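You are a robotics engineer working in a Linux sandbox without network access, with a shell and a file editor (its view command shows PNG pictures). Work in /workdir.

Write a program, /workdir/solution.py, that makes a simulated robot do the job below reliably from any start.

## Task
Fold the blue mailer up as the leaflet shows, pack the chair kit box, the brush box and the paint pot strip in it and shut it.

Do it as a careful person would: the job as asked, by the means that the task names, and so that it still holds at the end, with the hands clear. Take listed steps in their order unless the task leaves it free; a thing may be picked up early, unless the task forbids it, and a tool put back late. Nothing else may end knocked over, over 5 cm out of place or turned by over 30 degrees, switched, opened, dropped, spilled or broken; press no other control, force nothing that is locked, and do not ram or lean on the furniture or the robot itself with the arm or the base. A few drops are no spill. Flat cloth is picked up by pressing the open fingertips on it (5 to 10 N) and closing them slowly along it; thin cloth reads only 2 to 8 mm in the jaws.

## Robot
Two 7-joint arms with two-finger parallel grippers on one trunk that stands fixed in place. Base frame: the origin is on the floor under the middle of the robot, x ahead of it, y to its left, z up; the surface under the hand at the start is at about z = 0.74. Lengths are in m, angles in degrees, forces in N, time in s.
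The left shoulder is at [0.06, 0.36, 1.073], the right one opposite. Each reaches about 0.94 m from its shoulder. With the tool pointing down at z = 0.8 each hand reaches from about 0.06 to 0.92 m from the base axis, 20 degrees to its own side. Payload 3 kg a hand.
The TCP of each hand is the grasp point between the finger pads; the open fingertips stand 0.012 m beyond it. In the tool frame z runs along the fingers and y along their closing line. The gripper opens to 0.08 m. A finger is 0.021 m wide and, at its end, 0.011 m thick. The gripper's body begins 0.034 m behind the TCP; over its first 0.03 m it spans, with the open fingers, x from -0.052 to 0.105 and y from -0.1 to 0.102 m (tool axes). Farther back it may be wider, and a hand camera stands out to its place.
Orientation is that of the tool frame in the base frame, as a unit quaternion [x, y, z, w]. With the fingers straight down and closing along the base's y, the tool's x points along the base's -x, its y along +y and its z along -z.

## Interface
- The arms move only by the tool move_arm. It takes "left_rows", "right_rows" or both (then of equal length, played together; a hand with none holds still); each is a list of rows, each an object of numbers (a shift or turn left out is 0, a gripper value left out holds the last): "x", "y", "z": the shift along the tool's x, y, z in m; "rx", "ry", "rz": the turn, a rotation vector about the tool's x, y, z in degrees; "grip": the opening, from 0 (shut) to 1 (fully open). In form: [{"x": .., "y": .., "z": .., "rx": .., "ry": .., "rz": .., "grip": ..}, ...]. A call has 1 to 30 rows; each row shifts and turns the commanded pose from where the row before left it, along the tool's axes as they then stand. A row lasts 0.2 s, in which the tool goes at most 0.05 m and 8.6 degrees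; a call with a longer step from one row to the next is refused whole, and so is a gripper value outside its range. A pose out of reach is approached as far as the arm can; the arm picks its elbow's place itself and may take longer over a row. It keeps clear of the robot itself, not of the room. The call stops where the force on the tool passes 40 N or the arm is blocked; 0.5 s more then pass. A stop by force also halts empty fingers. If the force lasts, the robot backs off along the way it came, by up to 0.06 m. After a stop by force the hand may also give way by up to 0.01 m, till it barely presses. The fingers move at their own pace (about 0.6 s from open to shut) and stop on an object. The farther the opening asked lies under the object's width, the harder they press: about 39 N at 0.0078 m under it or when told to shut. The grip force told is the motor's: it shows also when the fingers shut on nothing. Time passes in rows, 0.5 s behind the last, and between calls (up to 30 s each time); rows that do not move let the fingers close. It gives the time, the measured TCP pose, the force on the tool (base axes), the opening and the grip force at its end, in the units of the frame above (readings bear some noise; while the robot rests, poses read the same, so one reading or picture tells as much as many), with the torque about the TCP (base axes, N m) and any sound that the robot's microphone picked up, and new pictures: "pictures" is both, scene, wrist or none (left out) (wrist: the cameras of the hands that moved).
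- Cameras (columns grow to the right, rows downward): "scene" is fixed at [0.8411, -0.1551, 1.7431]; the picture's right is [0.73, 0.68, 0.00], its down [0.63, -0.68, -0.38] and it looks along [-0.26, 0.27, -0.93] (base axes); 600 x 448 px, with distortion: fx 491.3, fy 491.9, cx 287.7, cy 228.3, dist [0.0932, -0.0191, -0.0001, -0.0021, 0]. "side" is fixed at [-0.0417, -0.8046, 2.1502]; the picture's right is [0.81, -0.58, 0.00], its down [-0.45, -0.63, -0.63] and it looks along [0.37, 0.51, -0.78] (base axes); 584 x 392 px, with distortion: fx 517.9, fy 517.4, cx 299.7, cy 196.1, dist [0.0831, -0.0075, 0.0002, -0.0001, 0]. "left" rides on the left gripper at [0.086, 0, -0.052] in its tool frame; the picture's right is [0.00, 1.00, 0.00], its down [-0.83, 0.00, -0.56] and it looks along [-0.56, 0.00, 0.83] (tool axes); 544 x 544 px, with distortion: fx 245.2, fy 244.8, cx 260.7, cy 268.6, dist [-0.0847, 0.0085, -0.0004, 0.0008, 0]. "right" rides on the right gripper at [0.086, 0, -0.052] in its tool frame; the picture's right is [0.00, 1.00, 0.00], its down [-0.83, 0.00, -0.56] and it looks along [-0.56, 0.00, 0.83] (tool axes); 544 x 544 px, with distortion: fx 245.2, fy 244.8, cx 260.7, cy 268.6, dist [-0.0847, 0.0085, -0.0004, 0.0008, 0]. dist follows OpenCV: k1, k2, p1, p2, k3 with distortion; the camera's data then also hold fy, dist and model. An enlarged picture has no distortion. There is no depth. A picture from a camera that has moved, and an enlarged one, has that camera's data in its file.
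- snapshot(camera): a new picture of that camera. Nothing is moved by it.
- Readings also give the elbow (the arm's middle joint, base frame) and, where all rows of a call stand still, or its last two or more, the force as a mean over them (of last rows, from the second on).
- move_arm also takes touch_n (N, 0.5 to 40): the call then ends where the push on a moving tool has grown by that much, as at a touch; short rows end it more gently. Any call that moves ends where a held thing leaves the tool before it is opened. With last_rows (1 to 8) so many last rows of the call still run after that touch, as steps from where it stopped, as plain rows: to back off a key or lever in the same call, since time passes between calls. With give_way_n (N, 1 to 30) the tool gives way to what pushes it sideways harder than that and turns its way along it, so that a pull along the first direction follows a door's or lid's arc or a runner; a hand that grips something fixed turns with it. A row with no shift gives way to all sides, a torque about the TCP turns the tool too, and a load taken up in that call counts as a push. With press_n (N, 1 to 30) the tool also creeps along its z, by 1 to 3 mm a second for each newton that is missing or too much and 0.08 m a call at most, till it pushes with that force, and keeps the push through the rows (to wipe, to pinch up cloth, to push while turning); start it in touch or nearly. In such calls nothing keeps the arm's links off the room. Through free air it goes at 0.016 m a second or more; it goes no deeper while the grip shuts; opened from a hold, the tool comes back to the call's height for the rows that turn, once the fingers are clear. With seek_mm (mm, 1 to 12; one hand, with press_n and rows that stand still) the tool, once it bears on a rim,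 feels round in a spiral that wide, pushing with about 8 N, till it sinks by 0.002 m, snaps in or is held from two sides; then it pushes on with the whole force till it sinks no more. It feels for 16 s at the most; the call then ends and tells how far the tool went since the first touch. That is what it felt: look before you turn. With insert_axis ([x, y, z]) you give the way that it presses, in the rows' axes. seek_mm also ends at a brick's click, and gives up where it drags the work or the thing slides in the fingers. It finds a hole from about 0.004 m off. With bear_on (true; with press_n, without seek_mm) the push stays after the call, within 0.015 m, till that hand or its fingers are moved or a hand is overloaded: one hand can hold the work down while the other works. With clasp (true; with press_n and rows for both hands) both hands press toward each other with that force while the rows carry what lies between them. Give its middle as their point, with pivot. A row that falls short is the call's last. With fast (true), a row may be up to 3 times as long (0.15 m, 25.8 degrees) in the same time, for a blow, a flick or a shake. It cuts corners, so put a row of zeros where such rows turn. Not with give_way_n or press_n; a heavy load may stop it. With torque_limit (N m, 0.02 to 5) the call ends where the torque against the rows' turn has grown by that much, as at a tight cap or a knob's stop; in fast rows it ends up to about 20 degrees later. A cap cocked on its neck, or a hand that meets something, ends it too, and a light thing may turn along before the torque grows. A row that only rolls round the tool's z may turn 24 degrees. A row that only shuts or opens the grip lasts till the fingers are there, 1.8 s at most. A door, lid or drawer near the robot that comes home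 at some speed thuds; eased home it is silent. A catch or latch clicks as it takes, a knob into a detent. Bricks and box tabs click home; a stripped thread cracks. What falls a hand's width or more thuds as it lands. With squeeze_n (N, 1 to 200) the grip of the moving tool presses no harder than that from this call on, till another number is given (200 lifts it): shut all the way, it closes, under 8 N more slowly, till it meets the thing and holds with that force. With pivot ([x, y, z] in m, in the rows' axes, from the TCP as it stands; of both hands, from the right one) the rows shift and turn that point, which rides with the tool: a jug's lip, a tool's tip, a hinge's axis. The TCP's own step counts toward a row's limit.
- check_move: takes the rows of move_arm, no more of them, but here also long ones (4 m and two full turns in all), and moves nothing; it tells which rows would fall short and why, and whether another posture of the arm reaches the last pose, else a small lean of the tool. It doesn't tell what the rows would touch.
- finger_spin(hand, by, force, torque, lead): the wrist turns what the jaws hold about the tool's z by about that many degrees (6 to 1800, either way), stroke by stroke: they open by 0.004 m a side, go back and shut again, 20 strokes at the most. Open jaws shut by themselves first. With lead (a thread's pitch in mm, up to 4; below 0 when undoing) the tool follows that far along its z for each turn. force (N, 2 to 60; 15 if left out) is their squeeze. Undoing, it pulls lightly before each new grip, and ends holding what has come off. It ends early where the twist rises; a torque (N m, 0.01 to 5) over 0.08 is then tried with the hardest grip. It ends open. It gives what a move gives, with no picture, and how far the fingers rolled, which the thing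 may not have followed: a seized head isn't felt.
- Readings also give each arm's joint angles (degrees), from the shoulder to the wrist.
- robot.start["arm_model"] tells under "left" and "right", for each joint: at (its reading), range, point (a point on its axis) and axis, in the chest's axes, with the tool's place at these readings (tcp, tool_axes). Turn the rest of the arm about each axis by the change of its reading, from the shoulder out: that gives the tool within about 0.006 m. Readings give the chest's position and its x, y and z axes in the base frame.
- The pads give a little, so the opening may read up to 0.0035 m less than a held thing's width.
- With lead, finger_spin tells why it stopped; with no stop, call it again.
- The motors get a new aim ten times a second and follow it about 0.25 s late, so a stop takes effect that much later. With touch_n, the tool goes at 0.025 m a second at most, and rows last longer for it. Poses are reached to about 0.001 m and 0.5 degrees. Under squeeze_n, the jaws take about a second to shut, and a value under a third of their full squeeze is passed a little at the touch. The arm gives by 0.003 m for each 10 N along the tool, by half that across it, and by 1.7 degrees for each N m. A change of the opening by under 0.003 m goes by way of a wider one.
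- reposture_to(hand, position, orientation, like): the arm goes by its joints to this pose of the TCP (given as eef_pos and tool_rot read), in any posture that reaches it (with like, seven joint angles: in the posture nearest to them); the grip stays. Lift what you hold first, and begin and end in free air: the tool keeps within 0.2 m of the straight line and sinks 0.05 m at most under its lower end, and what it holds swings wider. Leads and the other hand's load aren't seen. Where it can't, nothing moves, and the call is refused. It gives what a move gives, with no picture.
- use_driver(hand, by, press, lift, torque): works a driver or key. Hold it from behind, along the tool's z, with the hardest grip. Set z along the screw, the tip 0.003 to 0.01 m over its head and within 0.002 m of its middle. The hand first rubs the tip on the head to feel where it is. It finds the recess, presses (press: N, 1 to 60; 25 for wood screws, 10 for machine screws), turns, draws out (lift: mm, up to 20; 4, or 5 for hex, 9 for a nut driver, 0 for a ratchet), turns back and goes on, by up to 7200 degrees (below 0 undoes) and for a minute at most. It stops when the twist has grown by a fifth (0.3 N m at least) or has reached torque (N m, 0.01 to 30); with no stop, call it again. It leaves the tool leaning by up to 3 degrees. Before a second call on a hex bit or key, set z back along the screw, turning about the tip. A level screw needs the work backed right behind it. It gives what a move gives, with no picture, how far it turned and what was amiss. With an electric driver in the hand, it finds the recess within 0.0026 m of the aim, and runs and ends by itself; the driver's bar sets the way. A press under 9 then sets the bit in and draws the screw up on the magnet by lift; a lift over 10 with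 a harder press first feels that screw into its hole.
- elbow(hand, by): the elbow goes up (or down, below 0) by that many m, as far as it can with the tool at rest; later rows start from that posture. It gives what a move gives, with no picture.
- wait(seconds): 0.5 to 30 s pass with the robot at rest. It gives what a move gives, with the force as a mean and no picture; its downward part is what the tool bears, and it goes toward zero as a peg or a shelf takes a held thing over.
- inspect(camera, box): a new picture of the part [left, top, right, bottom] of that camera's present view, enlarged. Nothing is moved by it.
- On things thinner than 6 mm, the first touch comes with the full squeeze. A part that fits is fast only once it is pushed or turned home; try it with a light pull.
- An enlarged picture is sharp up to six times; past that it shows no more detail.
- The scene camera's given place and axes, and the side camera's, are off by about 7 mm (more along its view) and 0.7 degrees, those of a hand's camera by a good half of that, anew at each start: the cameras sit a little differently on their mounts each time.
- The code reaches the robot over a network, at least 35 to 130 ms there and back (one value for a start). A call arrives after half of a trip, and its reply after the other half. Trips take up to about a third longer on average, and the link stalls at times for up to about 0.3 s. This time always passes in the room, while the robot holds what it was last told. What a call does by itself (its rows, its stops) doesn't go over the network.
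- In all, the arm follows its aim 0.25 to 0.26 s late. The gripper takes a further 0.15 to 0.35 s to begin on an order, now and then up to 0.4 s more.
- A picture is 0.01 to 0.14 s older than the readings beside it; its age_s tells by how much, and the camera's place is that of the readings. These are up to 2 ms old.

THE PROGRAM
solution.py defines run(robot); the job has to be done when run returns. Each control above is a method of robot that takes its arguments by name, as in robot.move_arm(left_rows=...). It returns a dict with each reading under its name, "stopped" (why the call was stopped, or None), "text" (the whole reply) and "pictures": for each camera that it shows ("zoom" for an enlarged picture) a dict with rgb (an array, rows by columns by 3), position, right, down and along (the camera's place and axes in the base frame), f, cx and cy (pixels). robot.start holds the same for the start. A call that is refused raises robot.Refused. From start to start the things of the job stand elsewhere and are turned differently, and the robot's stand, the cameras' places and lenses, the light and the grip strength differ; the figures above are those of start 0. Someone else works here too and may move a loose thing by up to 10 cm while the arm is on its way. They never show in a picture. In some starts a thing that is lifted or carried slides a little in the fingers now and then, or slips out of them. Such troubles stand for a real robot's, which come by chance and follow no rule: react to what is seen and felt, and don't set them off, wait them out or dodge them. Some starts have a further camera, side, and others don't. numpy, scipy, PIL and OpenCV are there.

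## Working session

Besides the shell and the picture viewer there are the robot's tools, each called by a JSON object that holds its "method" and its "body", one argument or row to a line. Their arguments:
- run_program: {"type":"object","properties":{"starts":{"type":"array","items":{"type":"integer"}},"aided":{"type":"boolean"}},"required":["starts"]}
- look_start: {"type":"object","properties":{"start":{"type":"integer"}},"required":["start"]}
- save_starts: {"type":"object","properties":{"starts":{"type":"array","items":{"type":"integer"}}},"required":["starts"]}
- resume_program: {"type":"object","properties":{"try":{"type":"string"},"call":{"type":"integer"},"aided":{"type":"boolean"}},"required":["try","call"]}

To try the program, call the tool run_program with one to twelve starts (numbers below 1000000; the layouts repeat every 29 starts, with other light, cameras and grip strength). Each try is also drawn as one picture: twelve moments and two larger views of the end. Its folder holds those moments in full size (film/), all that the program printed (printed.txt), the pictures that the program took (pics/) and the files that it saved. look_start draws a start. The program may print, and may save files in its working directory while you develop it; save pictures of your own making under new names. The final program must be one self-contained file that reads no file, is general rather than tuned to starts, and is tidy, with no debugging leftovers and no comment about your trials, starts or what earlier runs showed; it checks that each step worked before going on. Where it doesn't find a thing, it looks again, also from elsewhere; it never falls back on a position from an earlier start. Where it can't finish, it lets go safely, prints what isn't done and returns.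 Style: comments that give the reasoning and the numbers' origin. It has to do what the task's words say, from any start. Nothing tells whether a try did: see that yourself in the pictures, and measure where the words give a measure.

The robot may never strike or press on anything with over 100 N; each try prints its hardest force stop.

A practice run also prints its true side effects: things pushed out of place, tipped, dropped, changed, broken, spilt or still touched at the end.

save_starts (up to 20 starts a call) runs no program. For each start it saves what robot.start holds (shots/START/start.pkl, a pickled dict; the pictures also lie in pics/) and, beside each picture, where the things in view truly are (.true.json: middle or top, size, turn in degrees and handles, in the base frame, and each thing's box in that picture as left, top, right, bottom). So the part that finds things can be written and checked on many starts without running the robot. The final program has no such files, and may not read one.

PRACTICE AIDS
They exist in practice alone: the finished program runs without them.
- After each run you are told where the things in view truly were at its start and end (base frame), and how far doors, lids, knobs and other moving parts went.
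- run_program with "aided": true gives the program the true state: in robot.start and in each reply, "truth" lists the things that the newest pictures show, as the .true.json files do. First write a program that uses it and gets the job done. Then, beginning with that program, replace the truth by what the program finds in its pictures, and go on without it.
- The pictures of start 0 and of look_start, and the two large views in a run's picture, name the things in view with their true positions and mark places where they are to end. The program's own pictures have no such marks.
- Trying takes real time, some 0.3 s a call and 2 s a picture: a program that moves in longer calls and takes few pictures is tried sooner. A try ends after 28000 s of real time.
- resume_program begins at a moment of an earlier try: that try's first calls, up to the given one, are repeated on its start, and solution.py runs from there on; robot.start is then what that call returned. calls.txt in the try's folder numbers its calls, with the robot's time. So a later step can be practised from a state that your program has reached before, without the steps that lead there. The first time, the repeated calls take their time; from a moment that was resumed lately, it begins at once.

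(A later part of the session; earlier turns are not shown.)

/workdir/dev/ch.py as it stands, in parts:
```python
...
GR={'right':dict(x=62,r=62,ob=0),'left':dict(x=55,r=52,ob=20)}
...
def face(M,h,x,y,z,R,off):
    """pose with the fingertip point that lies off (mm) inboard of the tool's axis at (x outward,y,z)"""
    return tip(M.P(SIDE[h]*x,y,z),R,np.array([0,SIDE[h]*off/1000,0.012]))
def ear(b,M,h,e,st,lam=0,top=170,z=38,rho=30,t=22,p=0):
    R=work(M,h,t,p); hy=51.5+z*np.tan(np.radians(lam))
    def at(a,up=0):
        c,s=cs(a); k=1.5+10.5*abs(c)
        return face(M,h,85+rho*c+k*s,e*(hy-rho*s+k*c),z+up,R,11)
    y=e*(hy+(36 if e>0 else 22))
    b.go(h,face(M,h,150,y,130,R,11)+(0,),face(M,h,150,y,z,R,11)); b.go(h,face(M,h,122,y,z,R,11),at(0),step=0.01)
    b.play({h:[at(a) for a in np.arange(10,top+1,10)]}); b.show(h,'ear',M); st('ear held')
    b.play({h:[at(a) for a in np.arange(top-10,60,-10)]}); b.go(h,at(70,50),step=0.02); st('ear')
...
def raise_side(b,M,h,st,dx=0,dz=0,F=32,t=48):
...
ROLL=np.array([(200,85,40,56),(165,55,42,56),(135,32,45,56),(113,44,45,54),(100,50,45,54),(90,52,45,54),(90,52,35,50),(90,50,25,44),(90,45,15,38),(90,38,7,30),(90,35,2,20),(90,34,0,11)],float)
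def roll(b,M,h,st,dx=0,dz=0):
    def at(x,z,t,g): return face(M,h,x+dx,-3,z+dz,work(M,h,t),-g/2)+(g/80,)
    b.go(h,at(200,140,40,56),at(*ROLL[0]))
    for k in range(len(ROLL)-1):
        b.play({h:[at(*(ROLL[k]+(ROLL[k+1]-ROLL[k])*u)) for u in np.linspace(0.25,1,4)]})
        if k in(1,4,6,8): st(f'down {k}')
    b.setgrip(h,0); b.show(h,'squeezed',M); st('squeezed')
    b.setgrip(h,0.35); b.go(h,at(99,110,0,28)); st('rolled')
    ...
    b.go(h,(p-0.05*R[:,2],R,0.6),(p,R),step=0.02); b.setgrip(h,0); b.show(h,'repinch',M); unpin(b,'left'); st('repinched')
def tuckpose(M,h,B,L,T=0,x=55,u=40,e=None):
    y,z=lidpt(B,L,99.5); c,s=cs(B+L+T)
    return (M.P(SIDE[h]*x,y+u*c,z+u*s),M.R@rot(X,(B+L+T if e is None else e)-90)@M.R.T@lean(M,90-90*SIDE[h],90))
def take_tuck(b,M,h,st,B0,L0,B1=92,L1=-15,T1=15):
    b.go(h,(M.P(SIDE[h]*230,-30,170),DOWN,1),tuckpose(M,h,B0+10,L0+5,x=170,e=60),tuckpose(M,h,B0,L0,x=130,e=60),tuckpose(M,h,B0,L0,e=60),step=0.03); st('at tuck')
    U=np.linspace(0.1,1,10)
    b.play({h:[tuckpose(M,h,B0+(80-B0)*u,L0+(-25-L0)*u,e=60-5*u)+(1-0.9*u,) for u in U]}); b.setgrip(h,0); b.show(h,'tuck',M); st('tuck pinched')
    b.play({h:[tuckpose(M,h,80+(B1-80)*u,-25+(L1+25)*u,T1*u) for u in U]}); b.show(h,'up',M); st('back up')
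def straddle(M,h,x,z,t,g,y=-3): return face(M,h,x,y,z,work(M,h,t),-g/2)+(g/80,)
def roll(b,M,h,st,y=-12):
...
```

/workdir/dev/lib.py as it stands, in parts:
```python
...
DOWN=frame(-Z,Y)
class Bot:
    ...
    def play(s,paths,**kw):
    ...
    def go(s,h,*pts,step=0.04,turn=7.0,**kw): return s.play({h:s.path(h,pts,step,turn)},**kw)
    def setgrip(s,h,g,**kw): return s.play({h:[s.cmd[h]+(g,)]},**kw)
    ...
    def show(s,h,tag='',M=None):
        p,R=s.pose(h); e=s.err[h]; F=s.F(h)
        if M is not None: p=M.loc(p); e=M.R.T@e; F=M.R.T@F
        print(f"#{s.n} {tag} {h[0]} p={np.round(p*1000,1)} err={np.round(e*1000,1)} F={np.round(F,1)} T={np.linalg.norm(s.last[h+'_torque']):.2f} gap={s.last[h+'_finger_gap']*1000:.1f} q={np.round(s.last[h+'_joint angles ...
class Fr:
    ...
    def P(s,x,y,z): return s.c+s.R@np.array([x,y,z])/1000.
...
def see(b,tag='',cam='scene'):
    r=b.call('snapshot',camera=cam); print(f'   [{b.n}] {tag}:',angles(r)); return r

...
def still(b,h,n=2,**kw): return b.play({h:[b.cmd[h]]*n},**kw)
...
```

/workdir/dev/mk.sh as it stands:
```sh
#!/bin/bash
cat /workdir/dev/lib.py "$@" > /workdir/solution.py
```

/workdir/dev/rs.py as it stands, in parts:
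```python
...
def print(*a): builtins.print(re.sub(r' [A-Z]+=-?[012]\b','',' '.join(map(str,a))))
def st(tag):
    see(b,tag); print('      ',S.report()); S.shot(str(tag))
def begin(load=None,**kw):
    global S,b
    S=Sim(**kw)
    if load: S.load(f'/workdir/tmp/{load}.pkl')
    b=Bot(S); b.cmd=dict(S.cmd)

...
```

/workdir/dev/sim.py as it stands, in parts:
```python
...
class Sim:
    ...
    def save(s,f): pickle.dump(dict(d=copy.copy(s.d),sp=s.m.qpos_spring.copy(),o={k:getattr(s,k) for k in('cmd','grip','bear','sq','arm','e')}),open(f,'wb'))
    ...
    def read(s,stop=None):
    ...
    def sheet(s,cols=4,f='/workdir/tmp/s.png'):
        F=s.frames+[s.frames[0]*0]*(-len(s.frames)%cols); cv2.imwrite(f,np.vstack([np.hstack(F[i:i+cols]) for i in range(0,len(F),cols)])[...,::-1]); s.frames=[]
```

{"method": "resume_program", "body": {
  "try": "031_start25",
  "call": 57,
  "aided": true
}}

```text
start 25: the program ran to its end; ended at 175 s after 54 calls; force stops 0; side effects: mailer front is still touched; picture: runs/038_start25/film.png
truly, at the start (base frame, m): blue mailer middle [0.596, 0.073, 0.741], turned -99.0 degrees; chair kit box middle [0.525, -0.408, 0.76], turned -6.0 degrees; blue mailer inside top [0.6, 0.073, 0.743], turned -99.0 degrees; brush box middle [0.534, -0.324, 0.76], turned -6.0 degrees; paint pot strip middle [0.542, -0.249, 0.76], turned -6.0 degrees; blue mailer left back ear middle [0.694, 0.167, 0.741], turned to 0.0 degrees (shut 90.0, open 0.0); blue mailer left outer wall middle [0.614, 0.194, 0.741], turned to -0.0 degrees (shut 90.0, open 0.0); blue mailer back wall middle [0.68, 0.061, 0.741], turned to -0.0 degrees (shut 90.0, open 0.0); blue mailer left wall top middle [0.619, 0.231, 0.741], turned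 to -0.0 degrees (shut 90.0, open 0.0); blue mailer left front ear middle [0.529, 0.192, 0.741], turned to -0.0 degrees (shut 90.0, open 0.0); blue mailer left inner wall middle [0.625, 0.266, 0.741], turned to -0.0 degrees (shut 90.0, open 0.0); blue mailer left lid wing middle [0.777, 0.149, 0.741], turned to 0.0 degrees (shut 90.0, open 0.0); blue mailer front wall middle [0.512, 0.086, 0.741], turned to 0.0 degrees (shut 90.0, open 0.0); blue mailer lid middle [0.762, 0.048, 0.741], turned to -0.0 degrees (shut 90.0, open 0.0); blue mailer right back ear middle [0.662, -0.045, 0.741], turned to 0.0 degrees (shut 90.0, open 0.0); blue mailer right outer wall middle [0.578, -0.047, 0.741], turned to -0.0 degrees (shut 90.0, open 0.0)
truly, at the end (base frame, m): blue mailer middle [0.54, 0.068, 0.742], turned -90.0 degrees; chair kit box middle [0.525, -0.408, 0.76], turned -6.0 degrees; blue mailer inside top [0.544, 0.068, 0.743], turned -90.0 degrees; brush box middle [0.534, -0.324, 0.76], turned -6.0 degrees; paint pot strip middle [0.542, -0.249, 0.76], turned -6.0 degrees; blue mailer right front ear middle [0.487, -0.04, 0.774], turned to -5.9 degrees (shut 90.0, open 0.0); blue mailer front wall middle [0.489, 0.068, 0.775], turned to 90.5 degrees (shut 90.0, open 0.0); blue mailer right outer wall middle [0.54, -0.054, 0.742], turned to 0.1 degrees (shut 90.0, open 0.0); blue mailer left inner wall middle [0.541, 0.199, 0.828], turned to 25.0 degrees (shut 90.0, open 0.0); blue mailer right wall top middle [0.54, -0.091, 0.742], turned to -0.0 degrees (shut 90.0, open 0.0); blue mailer right back ear middle [0.609, -0.04, 0.768], turned to -0.9 degrees (shut 90.0, open 0.0); blue mailer left wall top middle [0.541, 0.204, 0.793], turned to 29.0 degrees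 (shut 90.0, open 0.0); blue mailer back wall middle [0.61, 0.067, 0.77], turned to 57.0 degrees (shut 90.0, open 0.0); blue mailer left front ear middle [0.512, 0.153, 0.773], turned to 89.1 degrees (shut 90.0, open 0.0); blue mailer right inner wall middle [0.54, -0.127, 0.742], turned to -0.0 degrees (shut 90.0, open 0.0); blue mailer left outer wall middle [0.541, 0.179, 0.766], turned to 45.8 degrees (shut 90.0, open 0.0)
truly, parts that move: blue mailer left back ear turns from 90 (shut) to 0 (open) degrees: 0 at the start, -6.3 to 149.4 on the way, 81.9 at the end; blue mailer left outer wall turns from 90 (shut) to 0 (open) degrees: -0 at the start, -6.1 to 88.1 on the way, 45.8 at the end; blue mailer back wall turns from 90 (shut) to 0 (open) degrees: -0 at the start, -0 to 140.7 on the way, 57 at the end; blue mailer left wall top turns from 90 (shut) to 0 (open) degrees: -0 at the start, -0 to 61 on the way, 29 at the end; blue mailer left front ear turns from 90 (shut) to 0 (open) degrees: -0 at the start, -19.8 to 172 on the way, 89.1 at the end; blue mailer left inner wall turns from 90 (shut) to 0 (open) degrees: -0 at the start, -0 to 54.2 on the way, 25 at the end; blue mailer left lid wing turns from 90 (shut) to 0 (open) degrees: 0 at the start, -1.5 to 1.2 on the way, -1.5 at the end; blue mailer front wall turns from 90 (shut) to 0 (open) degrees: 0 at the start, -0.1 to 146.2 on the way, 90.5 at the end
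```

```bash
cd /workdir; dev/lg
```

```text
/workdir/runs/038_start25
#5 pin l p=[-145.9  -11.2   17.9] err=[-1.7  0.9  6.7] F=[ 0.4 -1.1 24. ] T=0.07 gap=0.1 q=[7, 29, 7, 132, 68, 28, 39]
   [9] before: BW=60 FW=50 LLW=1 LWT=2 | [0.539, 0.068, 0.742] yaw -90.0 tilt 0
#11 138 r p=[ 45.1 -23.3  52.8] err=[ 0.6 -0.4  2.3] F=[-1.  -2.6  2.6] T=0.06 gap=0.1 q=[36, 33, 4, 121, 21, 20, 20]
   [12] 138: BW=60 FW=135 LOW=-0 LWT=2 RWT=-0 | [0.541, 0.069, 0.741] yaw -90.0 tilt 0
#13 8 r p=[ 45.  -21.2  50.8] err=[0.5 1.7 0.3] F=[-0.1 -1.4  5.8] T=0.06 gap=0.1 q=[36, 33, 4, 120, 21, 20, 20]
   [14] 8: BW=60 FW=138 LFE=-4 LWT=2 RFE=-4 | [0.541, 0.069, 0.741] yaw -90.0 tilt 0
#15 14 r p=[ 45.3 -18.9  47.8] err=[ 0.5  2.1 -1.3] F=[ 0.1 -1.3 11.3] T=0.10 gap=0.1 q=[36, 34, 4, 120, 21, 19, 20]
   [16] 14: BW=60 FW=142 LFE=-10 LWT=2 RFE=-10 | [0.541, 0.069, 0.741] yaw -90.0 tilt 0
#17 20 r p=[ 45.1 -16.5  44.5] err=[0.2 2.2 0. ] F=[ 1.4 -3.1 16.2] T=0.12 gap=0.1 q=[35, 34, 4, 119, 21, 19, 20]
   [18] 20: BW=60 FW=146 LFE=-20 LWT=2 RFE=-20 | [0.541, 0.069, 0.741] yaw -90.0 tilt 0
   [21] over: BW=60 FW=82 LFE=-6 LWT=2 RFE=-6 | [0.541, 0.069, 0.742] yaw -90.0 tilt 0
#23 repinch r p=[ 61.4 -50.   59.2] err=[-0.3 -0.5  0.3] F=[ 0.5 -0.8 -0.1] T=0.03 gap=3.0 q=[-7, 39, 44, 132, 16, 3, -80]
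   [25] repinched: BW=60 FW=90 LFE=-6 RFE=-6 | [0.542, 0.069, 0.742] yaw -90.0 tilt 0
#28 ear l p=[-72.9  50.9  43.8] err=[-0.7 -1.4 -1.2] F=[-0.8 -1.3  0.7] T=0.05 gap=0.1 q=[8, 33, 13, 123, 38, 22, -16]
   [29] ear held: BW=53 FW=90 LBE=149 LFE=-6 LLW=-2 L=-44 RFE=-6 | [0.543, 0.068, 0.741] yaw -90.0 tilt 0
   [32] ear: FW=90 LBE=76 LFE=-6 LLW=-2 RFE=-6 | [0.542, 0.069, 0.741] yaw -90.0 tilt 0
#35 ear l p=[-72.1 -33.9  44.7] err=[ 0.1  0.7 -0.3] F=[-1.   0.8 -1.6] T=0.04 gap=0.1 q=[10, 25, 16, 137, 54, 16, -28]
   [36] ear held: BW=54 FW=90 LBE=76 LFE=172 RBE=-1 RFE=-6 | [0.541, 0.069, 0.742] yaw -89.0 tilt 0
   [39] ear: BW=55 FW=90 LBE=76 LFE=89 RBE=-1 RFE=-6 | [0.542, 0.069, 0.742] yaw -90.0 tilt 0
   [43] under: BW=56 FW=62 LFE=89 RBE=-1 RFE=-6 | [0.55, 0.067, 0.77] yaw -90.0 tilt 28
   [45] ramp: BW=56 FW=66 LBE=76 LFE=89 LIW=15 LOW=9 LWT=31 RFE=-6 | [0.552, 0.062, 0.769] yaw -90.0 tilt 25
   [47] lowered: BW=57 FW=82 LBE=76 LFE=89 LIW=9 LOW=41 LWT=23 RFE=-6 | [0.541, 0.068, 0.742] yaw -90.0 tilt 0
   [50] upright: BW=57 FW=90 LBE=88 LFE=89 LIW=7 LOW=88 LWT=20 RFE=-6 | [0.541, 0.068, 0.741] yaw -90.0 tilt 0
   [52] over: BW=57 FW=90 LBE=82 LFE=89 LIW=54 LOW=78 LWT=61 RFE=-6 | [0.541, 0.067, 0.741] yaw -90.0 tilt 0
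   [54] raised: BW=57 FW=90 LFE=89 LIW=25 LOW=46 LWT=29 RFE=-6 | [0.541, 0.068, 0.742] yaw -90.0 tilt 0
```

```bash
cd /workdir; python3 dev/rs.py <<'E'
begin('s4'); M=Fr([0.538,0.072,0.74],-90); GR['right'].update(r=57,ob=30); h='left'; o='right'
q=lambda t:None
ear(b,M,h,1,q,lam=25); ear(b,M,h,-1,q); raise_side(b,M,h,q); st('raised'); S.save('tmp/s5.pkl')
E
python3 dev/rs.py <<'E'
begin('s5'); M=Fr([0.538,0.072,0.74],-90); GR['right'].update(r=57,ob=30); h='left'; o='right'
S.views=((-150,30),(-90,5))
b.setgrip(o,0.4); p,R=b.cmd[o]; b.go(o,(p-0.07*R[:,2],R)); st('released')
take_tuck(b,M,o,st,54,-36)
S.views=((-150,30),)
roll(b,M,h,st)
S.sheet(4)
E
```

```text
#3 ear l p=[-72.4  52.1  45.2] err=[-0.2 -0.2  0.2] F=[-1.4 -0.6  0.6].01 gap=-0.0 q=[-3, 34, 23, 124, 26, 20, -9]
#8 ear l p=[-72.  -34.7  45. ] err=[ 0.2 -0.1 -0. ] F=[ 0. -0. -0.].00 gap=-0.0 q=[-3, 27, 28, 139, 43, 12, -20]
   [20] raised: BW=53 FW=91 LBE=72 LFE=-32 LIW=31 LOW=35 LWT=40 L=-36 RFE=-16 | [0.539, 0.073, 0.7415] yaw -90.3 tilt 0
       LBE/LIW:23 LBE/LOW:2 LFE/LOW:45 Lcyl/LLW:1 Ls/LBE:8 Ls/LIW:6 Lt/LBE:8 Lt/LFE:14 Lt/LIW:5 Rt/FW:29 peak 15 {'low right': 39, 'low left': 36, 'armgap': 50}
   [3] released: BW=53 FW=90 LBE=72 LFE=-32 LIW=31 LOW=35 LWT=40 L=-36 RFE=-16 | [0.539, 0.073, 0.7415] yaw -90.3 tilt 0
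       LFE/LOW:3 peak 10 {'low right': 40}
   [6] at tuck: BW=53 FW=90 LBE=72 LFE=-32 LIW=31 LOW=35 LWT=40 L=-36 RFE=-16 | [0.539, 0.073, 0.7415] yaw -90.3 tilt 0
       LFE/LOW:3 peak 1 {'low right': 25}
#8 tuck r p=[ 55.  143.2 181.8] err=[-0. -0. -0.] F=[-0.1  0.1 -0.5].06 gap=-0.0 q=[-12, 53, 36, 95, 82, 60, 73]
   [9] tuck pinched: BW=78 FW=89 LBE=72 LFE=-30 LIW=30 LOW=33 LWT=39 L=-23 RFE=-16 | [0.5372, 0.0725, 0.7421] yaw -90.1 tilt 1
       LFE/LOW:3 Rt/tuck:26 peak 1 {'low right': 35}
#10 up r p=[ 55.1  70.2 205.5] err=[0.1 0.  0.1] F=[-0.   0.2  0.2].07 gap=-0.0 q=[-18, 43, 43, 111, 88, 59, 29]
   [11] back up: BW=86 FW=88 LBE=77 LFE=-28 LIW=30 LOW=29 LWT=39 L=-4 RFE=-15 T=9 | [0.5399, 0.0722, 0.742] yaw -89.9 tilt 0
       LBE/LOW:5 LFE/LOW:2 Rcyl/RLW:10 Rt/tuck:27 peak 1 
   [15] down 1: BW=84 FW=85 LBE=78 LFE=-30 LIW=36 LOW=34 LWT=37 L=-8 RFE=-15 T=16 | [0.5279, 0.0697, 0.7415] yaw -89.9 tilt 0
       LBE/LOW:7 LFE/LOW:7 Lbody/LIW:5 Ls/LIW:7 Lt/LIW:3 Lt/LOW:9 Lt/LWT:2 Rt/tuck:57 peak 3 {'low left': 15}
   [19] down 4: BW=96 FW=81 LBE=90 LFE=-43 LIW=35 LOW=68 LWT=5 L=-28 RFE=-15 RLW=-5 T=24 | [0.5276, 0.0534, 0.7444] yaw -89.5 tilt 2
       LBE/LOW:4 LFE/LOW:19 Lbody/LIW:13 Ls/LIW:17 Lt/LOW:17 Rcyl/RLW:22 Rt/tuck:42 peak 21 {'low left': 18}
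   [22] down 6: BW=96 FW=81 LBE=90 LFE=-42 LIW=63 LOW=65 L=-28 RFE=-15 RLW=-5 T=24 | [0.5275, 0.0529, 0.7444] yaw -89.5 tilt 2
       LBE/LOW:1 LFE/LOW:16 Lbody/LIW:22 Ls/LIW:27 Lt/LOW:26 Lt/LWT:21 Rcyl/RLW:15 Rt/tuck:34 peak 21 {'low left': 37}
   [25] down 8: BW=96 FW=82 LBE=89 LFE=-39 LIW=71 LLW=-3 LOW=59 LWT=25 L=-28 RFE=-15 RLW=-5 T=24 | [0.5274, 0.0527, 0.7444] yaw -89.6 tilt 2
       LBE/LOW:1 LFE/LOW:8 LIW/LLW:1 Lbody/LIW:20 Ls/LIW:26 Lt/LOW:10 Lt/LWT:35 Rcyl/RLW:16 Rt/tuck:35 peak 25 
#27  l p=[-85.2 -12.2  45.3] err=[-0.7 -0.2  2.3] F=[-7.1 -0.9  8.5].21 gap=55.2 q=[29, 26, -5, 134, 6, 20, 19]
   [28] closed: BW=95 FW=82 LBE=89 LFE=-36 LIW=91 LLW=-7 LOW=52 LWT=22 L=-27 RFE=-15 RLW=-4 T=24 | [0.5271, 0.0529, 0.7443] yaw -89.7 tilt 2
       LBE/LOW:1 LFE/LOW:7 LIW/LLW:3 LIW/lid:2 Lbody/LIW:16 Ls/LIW:29 Ls/LWT:18 Lt/LOW:21 Lt/LWT:33 Rcyl/RLW:15 Rt/tuck:32 peak 22 
#29  l p=[-85.  -12.2  45.7] err=[-0.5 -0.2  2.7] F=[-5.8 -0.9  5.1].17 gap=55.3 q=[25, 25, -1, 134, 1, 20, 23]
   [30] 5: BW=95 FW=82 LBE=89 LFE=-36 LIW=91 LLW=-5 LOW=53 LWT=21 L=-27 RFE=-15 RLW=-4 T=24 | [0.5269, 0.0533, 0.7442] yaw -89.8 tilt 2
       LBE/LOW:0 LFE/LOW:7 LIW/LLW:3 Lbody/LIW:12 Ls/LIW:29 Ls/LWT:18 Lt/LOW:20 Rcyl/RLW:14 Rt/tuck:33 peak 11 
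#31  l p=[-84.5 -11.9  39.9] err=[-0.4  0.2 -4.3] F=[-2.9  1.3 14.8].43 gap=55.4 q=[22, 27, 2, 134, -2, 19, 25]
   [32] 15: BW=94 FW=82 LBE=89 LFE=-35 LIW=89 LOW=51 LWT=29 L=-24 RFE=-15 RLW=-5 T=22 | [0.5274, 0.0534, 0.743] yaw -89.6 tilt 1
       BW/LIW:15 LBE/LOW:1 LFE/LOW:7 LIW/LLW:3 LIW/lid:4 Lbody/LIW:26 Ls/LIW:31 Ls/LOW:8 Ls/LWT:38 Lt/LOW:14 Rcyl/RLW:19 Rt/tuck:34 peak 16 
```

View /workdir/tmp/s.png

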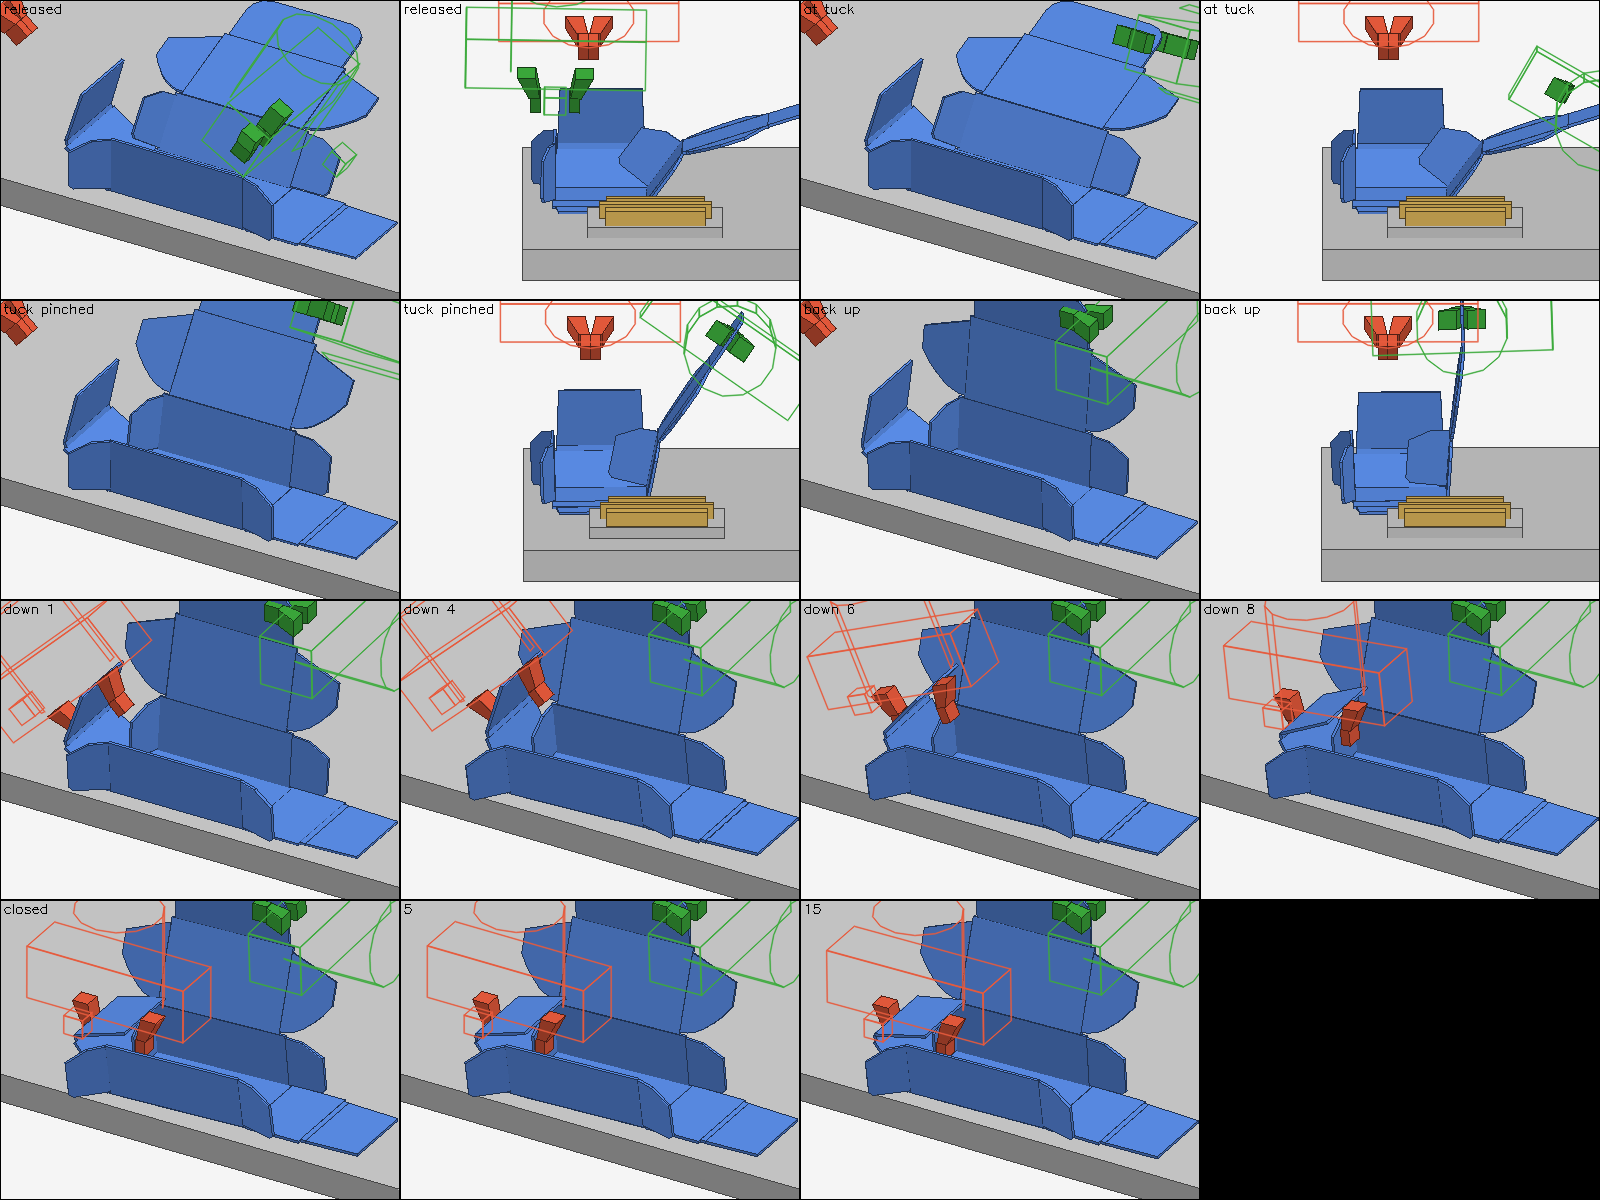

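```bash
cd /workdir; tail -1 runs/038_start25/calls.txt; sed -i "s/def tuckpose(M,h,B,L,T=0,x=55,u=40,e=None)/def tuckpose(M,h,B,L,T=0,x=58,u=44,e=None)/" dev/ch.py
cat > dev/e19.py <<'E'
def run(robot):
    b=Bot(robot); E=0.452
    def st(tag): see(b,tag,'side')
    GR['right'].update(r=57,ob=30); M=Fr([0.541,0.068,0.74],-90); h='left'; o='right'
    b.setgrip(o,0.4); p,R=b.cmd[o]; b.go(o,(p-0.07*R[:,2],R)); st('released')
    take_tuck(b,M,o,st,57,-40,B1=95,L1=-18,T1=20)
    roll(b,M,h,st)
    b.setgrip(h,0); st('squeezed'); print(b.last['text'])
    b.setgrip(h,0.35); b.go(h,straddle(M,h,99,110,0,28)); st('rolled')
    b.setgrip(o,0.8); st('let go'); see(b,'scene')
E
dev/mk.sh dev/ch.py dev/e19.py
```

```text
111 175.2 s snapshot
```

{"method": "resume_program", "body": {
  "try": "038_start25",
  "call": 111,
  "aided": true
}}

```text
start 25: the program ran to its end; ended at 226 s after 40 calls; force stops 0; side effects: none; picture: runs/039_start25/film.png
truly, at the start (base frame, m): blue mailer middle [0.596, 0.073, 0.741], turned -99.0 degrees; chair kit box middle [0.525, -0.408, 0.76], turned -6.0 degrees; blue mailer inside top [0.6, 0.073, 0.743], turned -99.0 degrees; brush box middle [0.534, -0.324, 0.76], turned -6.0 degrees; paint pot strip middle [0.542, -0.249, 0.76], turned -6.0 degrees; blue mailer left back ear middle [0.694, 0.167, 0.741], turned to 0.0 degrees (shut 90.0, open 0.0); blue mailer left outer wall middle [0.614, 0.194, 0.741], turned to -0.0 degrees (shut 90.0, open 0.0); blue mailer back wall middle [0.68, 0.061, 0.741], turned to -0.0 degrees (shut 90.0, open 0.0); blue mailer left wall top middle [0.619, 0.231, 0.741], turned to -0.0 degrees (shut 90.0, open 0.0); blue mailer left front ear middle [0.529,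 0.192, 0.741], turned to -0.0 degrees (shut 90.0, open 0.0); blue mailer left inner wall middle [0.625, 0.266, 0.741], turned to -0.0 degrees (shut 90.0, open 0.0); blue mailer left lid wing middle [0.777, 0.149, 0.741], turned to 0.0 degrees (shut 90.0, open 0.0); blue mailer front wall middle [0.512, 0.086, 0.741], turned to 0.0 degrees (shut 90.0, open 0.0); blue mailer lid middle [0.762, 0.048, 0.741], turned to -0.0 degrees (shut 90.0, open 0.0); blue mailer right back ear middle [0.662, -0.045, 0.741], turned to 0.0 degrees (shut 90.0, open 0.0); blue mailer right outer wall middle [0.578, -0.047, 0.741], turned to -0.0 degrees (shut 90.0, open 0.0)
truly, at the end (base frame, m): blue mailer middle [0.474, 0.07, 0.741], turned -95.0 degrees; chair kit box middle [0.525, -0.408, 0.76], turned -6.0 degrees; blue mailer inside top [0.478, 0.07, 0.743], turned -95.0 degrees; brush box middle [0.534, -0.324, 0.76], turned -6.0 degrees; paint pot strip middle [0.542, -0.249, 0.76], turned -6.0 degrees; blue mailer left lid wing middle [0.604, 0.161, 0.827], turned to -1.5 degrees (shut 90.0, open 0.0); blue mailer left inner wall middle [0.482, 0.173, 0.814], turned to 70.5 degrees (shut 90.0, open 0.0); blue mailer left back ear middle [0.526, 0.157, 0.78], turned to 75.7 degrees (shut 90.0, open 0.0); blue mailer left wall top middle [0.485, 0.202, 0.796], turned to 32.3 degrees (shut 90.0, open 0.0); blue mailer tuck flap middle [0.657, 0.055, 0.877], turned to 21.2 degrees (shut 90.0, open 0.0); blue mailer left outer wall middle [0.483, 0.18, 0.767], turned to 49.6 degrees (shut 90.0, open 0.0); blue mailer lid middle [0.596, 0.06, 0.828], turned to -34.6 degrees (shut 90.0, open 0.0); blue mailer left front ear middle [0.448, 0.158, 0.776], turned to 89.2 degrees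 (shut 90.0, open 0.0); blue mailer back wall middle [0.54, 0.065, 0.772], turned to 65.4 degrees (shut 90.0, open 0.0); blue mailer right lid wing middle [0.588, -0.041, 0.828], turned to -0.2 degrees (shut 90.0, open 0.0); blue mailer front wall middle [0.418, 0.074, 0.774], turned to 81.8 degrees (shut 90.0, open 0.0)
truly, parts that move: blue mailer left back ear turns from 90 (shut) to 0 (open) degrees: 0 at the start, -0.9 to 147.3 on the way, 75.7 at the end; blue mailer left outer wall turns from 90 (shut) to 0 (open) degrees: -0 at the start, -1.7 to 90.4 on the way, 49.6 at the end; blue mailer back wall turns from 90 (shut) to 0 (open) degrees: -0 at the start, -0 to 92.7 on the way, 65.4 at the end; blue mailer left wall top turns from 90 (shut) to 0 (open) degrees: -0 at the start, -0 to 60.7 on the way, 32.3 at the end; blue mailer left front ear turns from 90 (shut) to 0 (open) degrees: -0 at the start, -20.2 to 172 on the way, 89.2 at the end; blue mailer left inner wall turns from 90 (shut) to 0 (open) degrees: -0 at the start, -0 to 120.5 on the way, 70.5 at the end; blue mailer left lid wing turns from 90 (shut) to 0 (open) degrees: 0 at the start, -7.2 to 8 on the way, -1.5 at the end; blue mailer front wall turns from 90 (shut) to 0 (open) degrees: 0 at the start, 0 to 146.4 on the way, 81.8 at the end
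```

```bash
cd /workdir; dev/lg | grep -v '^left_\|^right_\|^chest'
```

```text
/workdir/runs/039_start25
   [3] released: BW=58 FW=82 LFE=89 LIW=30 LOW=46 LWT=25 RFE=-6 | [0.54, 0.068, 0.741] yaw -90.0 tilt 0
   [6] at tuck: BW=58 LBE=76 LFE=89 LIW=30 LOW=46 LWT=25 L=-40 | [0.54, 0.068, 0.742] yaw -90.0 tilt 1
#8 tuck r p=[ 57.3 144.9 184.1] err=[-0.3  0.2  0.2] F=[-1.1  0.7  2.4] T=0.13 gap=2.3 q=[-8, 51, 31, 94, 85, 63, 73]
   [9] tuck pinched: BW=74 FW=82 LBE=76 LFE=89 LIW=30 LOW=44 LWT=25 L=-30 TF=10 | [0.512, 0.071, 0.743] yaw -91.0 tilt 1
#10 up r p=[ 57.3  63.1 211. ] err=[-0.7  0.4  2. ] F=[-0.8  1.6  6.9] T=0.09 gap=2.3 q=[-12, 38, 35, 113, 92, 64, 24]
   [11] back up: BW=93 LBE=88 LFE=89 LIW=30 LOW=40 LWT=25 L=-36 ROW=2 TF=39 | [0.507, 0.069, 0.744] yaw -90.0 tilt 2
   [15] down 1: BW=93 FW=82 LBE=88 LFE=90 LIW=62 LOW=51 LWT=56 L=-36 TF=40 | [0.506, 0.068, 0.743] yaw -90.0 tilt 1
   [19] down 4: BW=88 FW=82 LBE=89 LFE=89 LIW=40 LLW=-6 LOW=83 LWT=35 L=-32 TF=40 | [0.502, 0.063, 0.741] yaw -90.0 tilt 0
   [22] down 6: BW=89 FW=82 LBE=89 LFE=89 LIW=55 LLW=-6 LOW=84 LWT=50 L=-33 TF=40 | [0.502, 0.063, 0.741] yaw -90.0 tilt 0
   [25] down 8: BW=84 FW=82 LBE=89 LFE=89 LIW=95 LLW=-3 LOW=88 LWT=53 L=-27 TF=41 | [0.5, 0.064, 0.742] yaw -91.0 tilt 0
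#27  l p=[-82.4 -12.   45.7] err=[ 2.1 -0.   2.7] F=[ 1.6 -3.9  8.1] T=0.53 gap=13.1 q=[41, 27, -15, 134, 19, 20, 10]
   [28] closed: BW=82 FW=82 LBE=90 LFE=90 LIW=120 LLW=-2 LOW=90 LWT=57 L=-20 TF=40 | [0.499, 0.066, 0.744] yaw -92.0 tilt 3
#29  l p=[-82.8 -12.1  45.7] err=[ 1.7 -0.1  2.7] F=[ 2.4 -2.8  6. ] T=0.41 gap=13.1 q=[42, 27, -15, 133, 18, 21, 10]
   [30] 5: BW=82 FW=82 LBE=90 LFE=90 LIW=120 LLW=-2 LOW=90 LWT=57 L=-20 TF=40 | [0.499, 0.066, 0.744] yaw -92.0 tilt 3
#31  l p=[-82.3 -12.1  41.1] err=[ 0.9 -0.4 -2.8] F=[ 0.5 -6.8 13.4] T=0.53 gap=13.1 q=[41, 27, -14, 133, 19, 20, 10]
   [32] 15: BW=80 FW=82 LBE=90 LFE=90 LIW=118 LLW=-2 LOW=90 LWT=59 L=-17 TF=40 | [0.5, 0.066, 0.744] yaw -92.0 tilt 3
   [34] squeezed: BW=79 FW=82 LBE=90 LFE=90 LIW=120 LLW=-2 LOW=90 LWT=60 L=-18 TF=40 | [0.5, 0.066, 0.743] yaw -92.0 tilt 2
time: 220.9
left joints allow a turn about the tool's z of: [270.0, -130.0]
   [37] rolled: BW=81 FW=82 LBE=79 LFE=89 LIW=71 LLW=-2 LOW=51 LWT=32 L=-24 TF=40 | [0.492, 0.068, 0.743] yaw -90.0 tilt 1
   [39] let go: BW=65 FW=82 LBE=76 LFE=89 LIW=70 LLW=-2 LOW=50 LWT=32 L=-35 TF=21 | [0.474, 0.07, 0.741] yaw -95.0 tilt 0
   [40] scene: BW=65 FW=82 LBE=76 LFE=89 LIW=70 LLW=-2 LOW=50 LWT=32 L=-35 TF=21 | [0.474, 0.07, 0.741] yaw -95.0 tilt 0
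```

```bash
cd /workdir; python3 - <<'E'
s=open('dev/ch.py').read()
s=s.replace("y=e*(hy+(36 if e>0 else 22))","y=e*(hy+38)")
s=s.replace("b.go(h,face(M,h,122,y,z,R,11),at(0),step=0.01)","b.go(h,face(M,h,116,y,z,R,11),at(0),step=0.01)")
a=s.index("def take_tuck"); e=s.index("def straddle")
s=s[:a]+'''def take_tuck(b,M,h,st,B0,L0,B1=94,L1=-24,T1=22):
    b.go(h,(M.P(SIDE[h]*230,-30,170),DOWN,1),tuckpose(M,h,B0+15,L0+5,x=170,e=55),tuckpose(M,h,B0+5,L0,x=130,e=42),tuckpose(M,h,B0+5,L0,e=42),step=0.03); st('at tuck')
    b.setgrip(h,0); b.show(h,'tuck',M); st('tuck pinched')
    B0+=5; T0=42-B0-L0
    b.play({h:[tuckpose(M,h,B0+(B1-B0)*u,L0+(L1-L0)*u*u,T0+(T1-T0)*u) for u in np.linspace(0.1,1,10)]}); b.show(h,'up',M); st('back up')
'''+s[e:]
a=s.rindex("def roll(")
s=s[:a]+'''def roll(b,M,h,st,y=-14):
    at=lambda *a: straddle(M,h,*a,y=y)
    b.go(h,at(200,140,40,56),at(*ROLL[0]))
    W=np.r_[ROLL[:9],[(90.5,36,4,36),(91,29,0,33)]]
    for k in range(len(W)-1):
        b.play({h:[at(*(W[k]+(W[k+1]-W[k])*u)) for u in np.linspace(0.25,1,4)]})
        if k in(1,4,6,7,9): st(f'down {k}')
    for N in (6,15):
        still(b,h,10,press_n=N); b.show(h,'',M); st(N)
    for g0,g1 in((33,22),(22,14),(14,9)):
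        p,R=b.cmd[h]; b.play({h:[(p+M.R@X*SIDE[h]*(g0-g)/2000,R,g/80) for g in np.linspace(g0,g1,5)[1:]]},press_n=15); b.show(h,'',M); st(g1)
'''
open('dev/ch.py','w').write(s)
E
sed -i 's/take_tuck(b,M,o,st,57,-40,B1=95,L1=-18,T1=20)/take_tuck(b,M,o,st,57,-40)/; s/; print(b.last\[.text.\])//' dev/e19.py; dev/mk.sh dev/ch.py dev/e19.py
```

```text
(no output)
```

{"method": "resume_program", "body": {
  "try": "038_start25",
  "call": 111,
  "aided": true
}}

```text
start 25: the program crashed; ended at 219 s after 31 calls; force stops 0; side effects: mailer flap is still touched; mailer left roll is still touched; mailer left inner is still touched; picture: runs/040_start25/film.png
truly, at the start (base frame, m): blue mailer middle [0.596, 0.073, 0.741], turned -99.0 degrees; chair kit box middle [0.525, -0.408, 0.76], turned -6.0 degrees; blue mailer inside top [0.6, 0.073, 0.743], turned -99.0 degrees; brush box middle [0.534, -0.324, 0.76], turned -6.0 degrees; paint pot strip middle [0.542, -0.249, 0.76], turned -6.0 degrees; blue mailer left back ear middle [0.694, 0.167, 0.741], turned to 0.0 degrees (shut 90.0, open 0.0); blue mailer left outer wall middle [0.614, 0.194, 0.741], turned to -0.0 degrees (shut 90.0, open 0.0); blue mailer back wall middle [0.68, 0.061, 0.741], turned to -0.0 degrees (shut 90.0, open 0.0); blue mailer left wall top middle [0.619, 0.231, 0.741], turned to -0.0 degrees (shut 90.0, open 0.0); blue mailer left front ear middle [0.529, 0.192, 0.741], turned to -0.0 degrees (shut 90.0, open 0.0); blue mailer left inner wall middle [0.625, 0.266, 0.741], turned to -0.0 degrees (shut 90.0, open 0.0); blue mailer left lid wing middle [0.777, 0.149, 0.741], turned to 0.0 degrees (shut 90.0, open 0.0); blue mailer front wall middle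 [0.512, 0.086, 0.741], turned to 0.0 degrees (shut 90.0, open 0.0); blue mailer lid middle [0.762, 0.048, 0.741], turned to -0.0 degrees (shut 90.0, open 0.0); blue mailer right back ear middle [0.662, -0.045, 0.741], turned to 0.0 degrees (shut 90.0, open 0.0); blue mailer right outer wall middle [0.578, -0.047, 0.741], turned to -0.0 degrees (shut 90.0, open 0.0)
truly, at the end (base frame, m): blue mailer middle [0.531, 0.066, 0.741], turned -90.0 degrees; chair kit box middle [0.525, -0.408, 0.76], turned -6.0 degrees; blue mailer inside top [0.535, 0.066, 0.743], turned -90.0 degrees; brush box middle [0.534, -0.324, 0.76], turned -6.0 degrees; paint pot strip middle [0.542, -0.249, 0.76], turned -6.0 degrees; blue mailer left inner wall middle [0.531, 0.139, 0.778], turned to 78.6 degrees (shut 90.0, open 0.0); blue mailer left back ear middle [0.559, 0.151, 0.773], turned to 89.4 degrees (shut 90.0, open 0.0); blue mailer left front ear middle [0.498, 0.151, 0.776], turned to 89.3 degrees (shut 90.0, open 0.0); blue mailer left wall top middle [0.531, 0.152, 0.809], turned to 85.3 degrees (shut 90.0, open 0.0); blue mailer tuck flap middle [0.619, 0.066, 0.93], turned to 24.4 degrees (shut 90.0, open 0.0); blue mailer back wall middle [0.582, 0.066, 0.775], turned to 91.1 degrees (shut 90.0, open 0.0); blue mailer front wall middle [0.475, 0.066, 0.774], turned to 82.5 degrees (shut 90.0, open 0.0); blue mailer right lid wing middle [0.6, -0.036, 0.854], turned to 0.1 degrees (shut 90.0, open 0.0); blue mailer lid middle [0.601, 0.066, 0.854], turned to -24.1 degrees (shut 90.0, open 0.0); blue mailer left lid wing middle [0.601, 0.168, 0.854], turned to -1.3 degrees (shut 90.0, open 0.0); blue mailer right back ear middle [0.582, -0.042, 0.774], turned to -0.9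 degrees (shut 90.0, open 0.0)
truly, parts that move: blue mailer left back ear turns from 90 (shut) to 0 (open) degrees: 0 at the start, 0 to 89.4 on the way, 89.4 at the end; blue mailer left outer wall turns from 90 (shut) to 0 (open) degrees: -0 at the start, -0 to 89 on the way, 89 at the end; blue mailer back wall turns from 90 (shut) to 0 (open) degrees: -0 at the start, -0 to 91.1 on the way, 91.1 at the end; blue mailer left wall top turns from 90 (shut) to 0 (open) degrees: -0 at the start, -0 to 86.6 on the way, 85.3 at the end; blue mailer left front ear turns from 90 (shut) to 0 (open) degrees: -0 at the start, -0 to 89.4 on the way, 89.3 at the end; blue mailer left inner wall turns from 90 (shut) to 0 (open) degrees: -0 at the start, -0 to 90.8 on the way, 78.6 at the end; blue mailer left lid wing turns from 90 (shut) to 0 (open) degrees: 0 at the start, -1.4 to 0 on the way, -1.3 at the end; blue mailer front wall turns from 90 (shut) to 0 (open) degrees: 0 at the start, 0 to 90.6 on the way, 82.5 at the end
Traceback (most recent call last):
  File "solution.py", line 275, in run
    roll(b,M,h,st)
    ~~~~^^^^^^^^^^
  File "solution.py", line 268, in roll
    p,R=b.cmd[h]; b.play({h:[(p+M.R@X*SIDE[h]*(g0-g)/2000,R,g/80) for g in np.linspace(g0,g1,5)[1:]]},press_n=15); b.show(h,'',M); st(g1)
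                  ~~~~~~^^^^^^^^^^^^^^^^^^^^^^^^^^^^^^^^^^^^^^^^^^^^^^^^^^^^^^^^^^^^^^^^^^^^^^^^^^^^^^^^^^^^^^^^^
  File "solution.py", line 49, in play
    if 'passed its limit' in s.last['stopped'] or 'left the tool' in s.last['stopped']: raise RuntimeError('force stop')
                                                                                        ^^^^^^^^^^^^^^^^^^^^^^^^^^^^^^^^
RuntimeError: force stop
```

```bash
cd /workdir; dev/lg | grep -v '^left_\|^right_\|^chest'
```

```text
/workdir/runs/040_start25
   [3] released: BW=58 FW=82 LFE=89 LIW=30 LOW=46 LWT=25 RFE=-6 | [0.54, 0.068, 0.741] yaw -90.0 tilt 0
   [6] at tuck: BW=58 LBE=76 LFE=89 LIW=30 LOW=46 LWT=25 L=-40 | [0.54, 0.068, 0.741] yaw -90.0 tilt 0
#7 tuck r p=[ 57.3 215.4 116. ] err=[-1.3 -0.7  0.1] F=[-0.3  0.5  1.6] T=0.19 gap=2.6 q=[0, 69, 24, 68, 80, 68, 93]
   [8] tuck pinched: BW=60 LBE=76 LFE=89 LIW=30 LOW=45 LWT=25 L=-33 TF=22 | [0.537, 0.067, 0.748] yaw -90.0 tilt 8
#9 up r p=[ 58.5  78.  205. ] err=[ 0.5 -1.3 -0.9] F=[-0.2  0.4  5.2] T=0.14 gap=2.6 q=[-10, 40, 32, 110, 92, 65, 30]
   [10] back up: BW=90 LBE=85 LFE=89 LIW=30 LOW=40 LWT=25 L=-21 TF=24 | [0.531, 0.067, 0.742] yaw -90.0 tilt 0
   [14] down 1: BW=91 FW=82 LBE=86 LFE=89 LIW=60 LOW=48 LWT=52 L=-23 TF=25 | [0.53, 0.066, 0.741] yaw -90.0 tilt 0
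   [18] down 4: BW=91 FW=82 LBE=89 LFE=89 LIW=38 LOW=87 LWT=33 L=-24 TF=25 | [0.53, 0.066, 0.742] yaw -90.0 tilt 0
   [21] down 6: BW=91 FW=82 LBE=89 LFE=89 LIW=54 LOW=87 LWT=48 L=-24 TF=25 | [0.53, 0.066, 0.741] yaw -90.0 tilt 0
   [23] down 7: BW=91 FW=82 LBE=89 LFE=89 LIW=64 LOW=88 LWT=60 L=-24 TF=25 | [0.53, 0.066, 0.741] yaw -90.0 tilt 0
   [26] down 9: BW=91 FW=82 LBE=89 LFE=89 LIW=91 LOW=88 LWT=63 L=-24 TF=25 | [0.531, 0.066, 0.741] yaw -90.0 tilt 0
#27  l p=[-74.2 -13.3  37.3] err=[ 0.1 -0.1 -3.1] F=[3.4 0.3 4.6] T=0.16 gap=33.9 q=[42, 28, -15, 132, 18, 22, 12]
   [28] 6: BW=91 FW=82 LBE=89 LFE=89 LIW=88 LOW=88 LWT=67 L=-24 TF=25 | [0.531, 0.066, 0.741] yaw -90.0 tilt 0
#29  l p=[-73.2 -12.4  35.1] err=[ 1.5  0.9 -0.8] F=[ 0.3 -3.2 19.1] T=0.24 gap=33.8 q=[42, 29, -14, 132, 18, 21, 12]
   [30] 15: BW=91 FW=82 LBE=89 LFE=89 LIW=68 LOW=89 LWT=87 L=-24 TF=25 | [0.531, 0.066, 0.741] yaw -90.0 tilt 0
   stopped in row 4 (left hand): the held thing left the tool; the commanded pose is now the measured one
```

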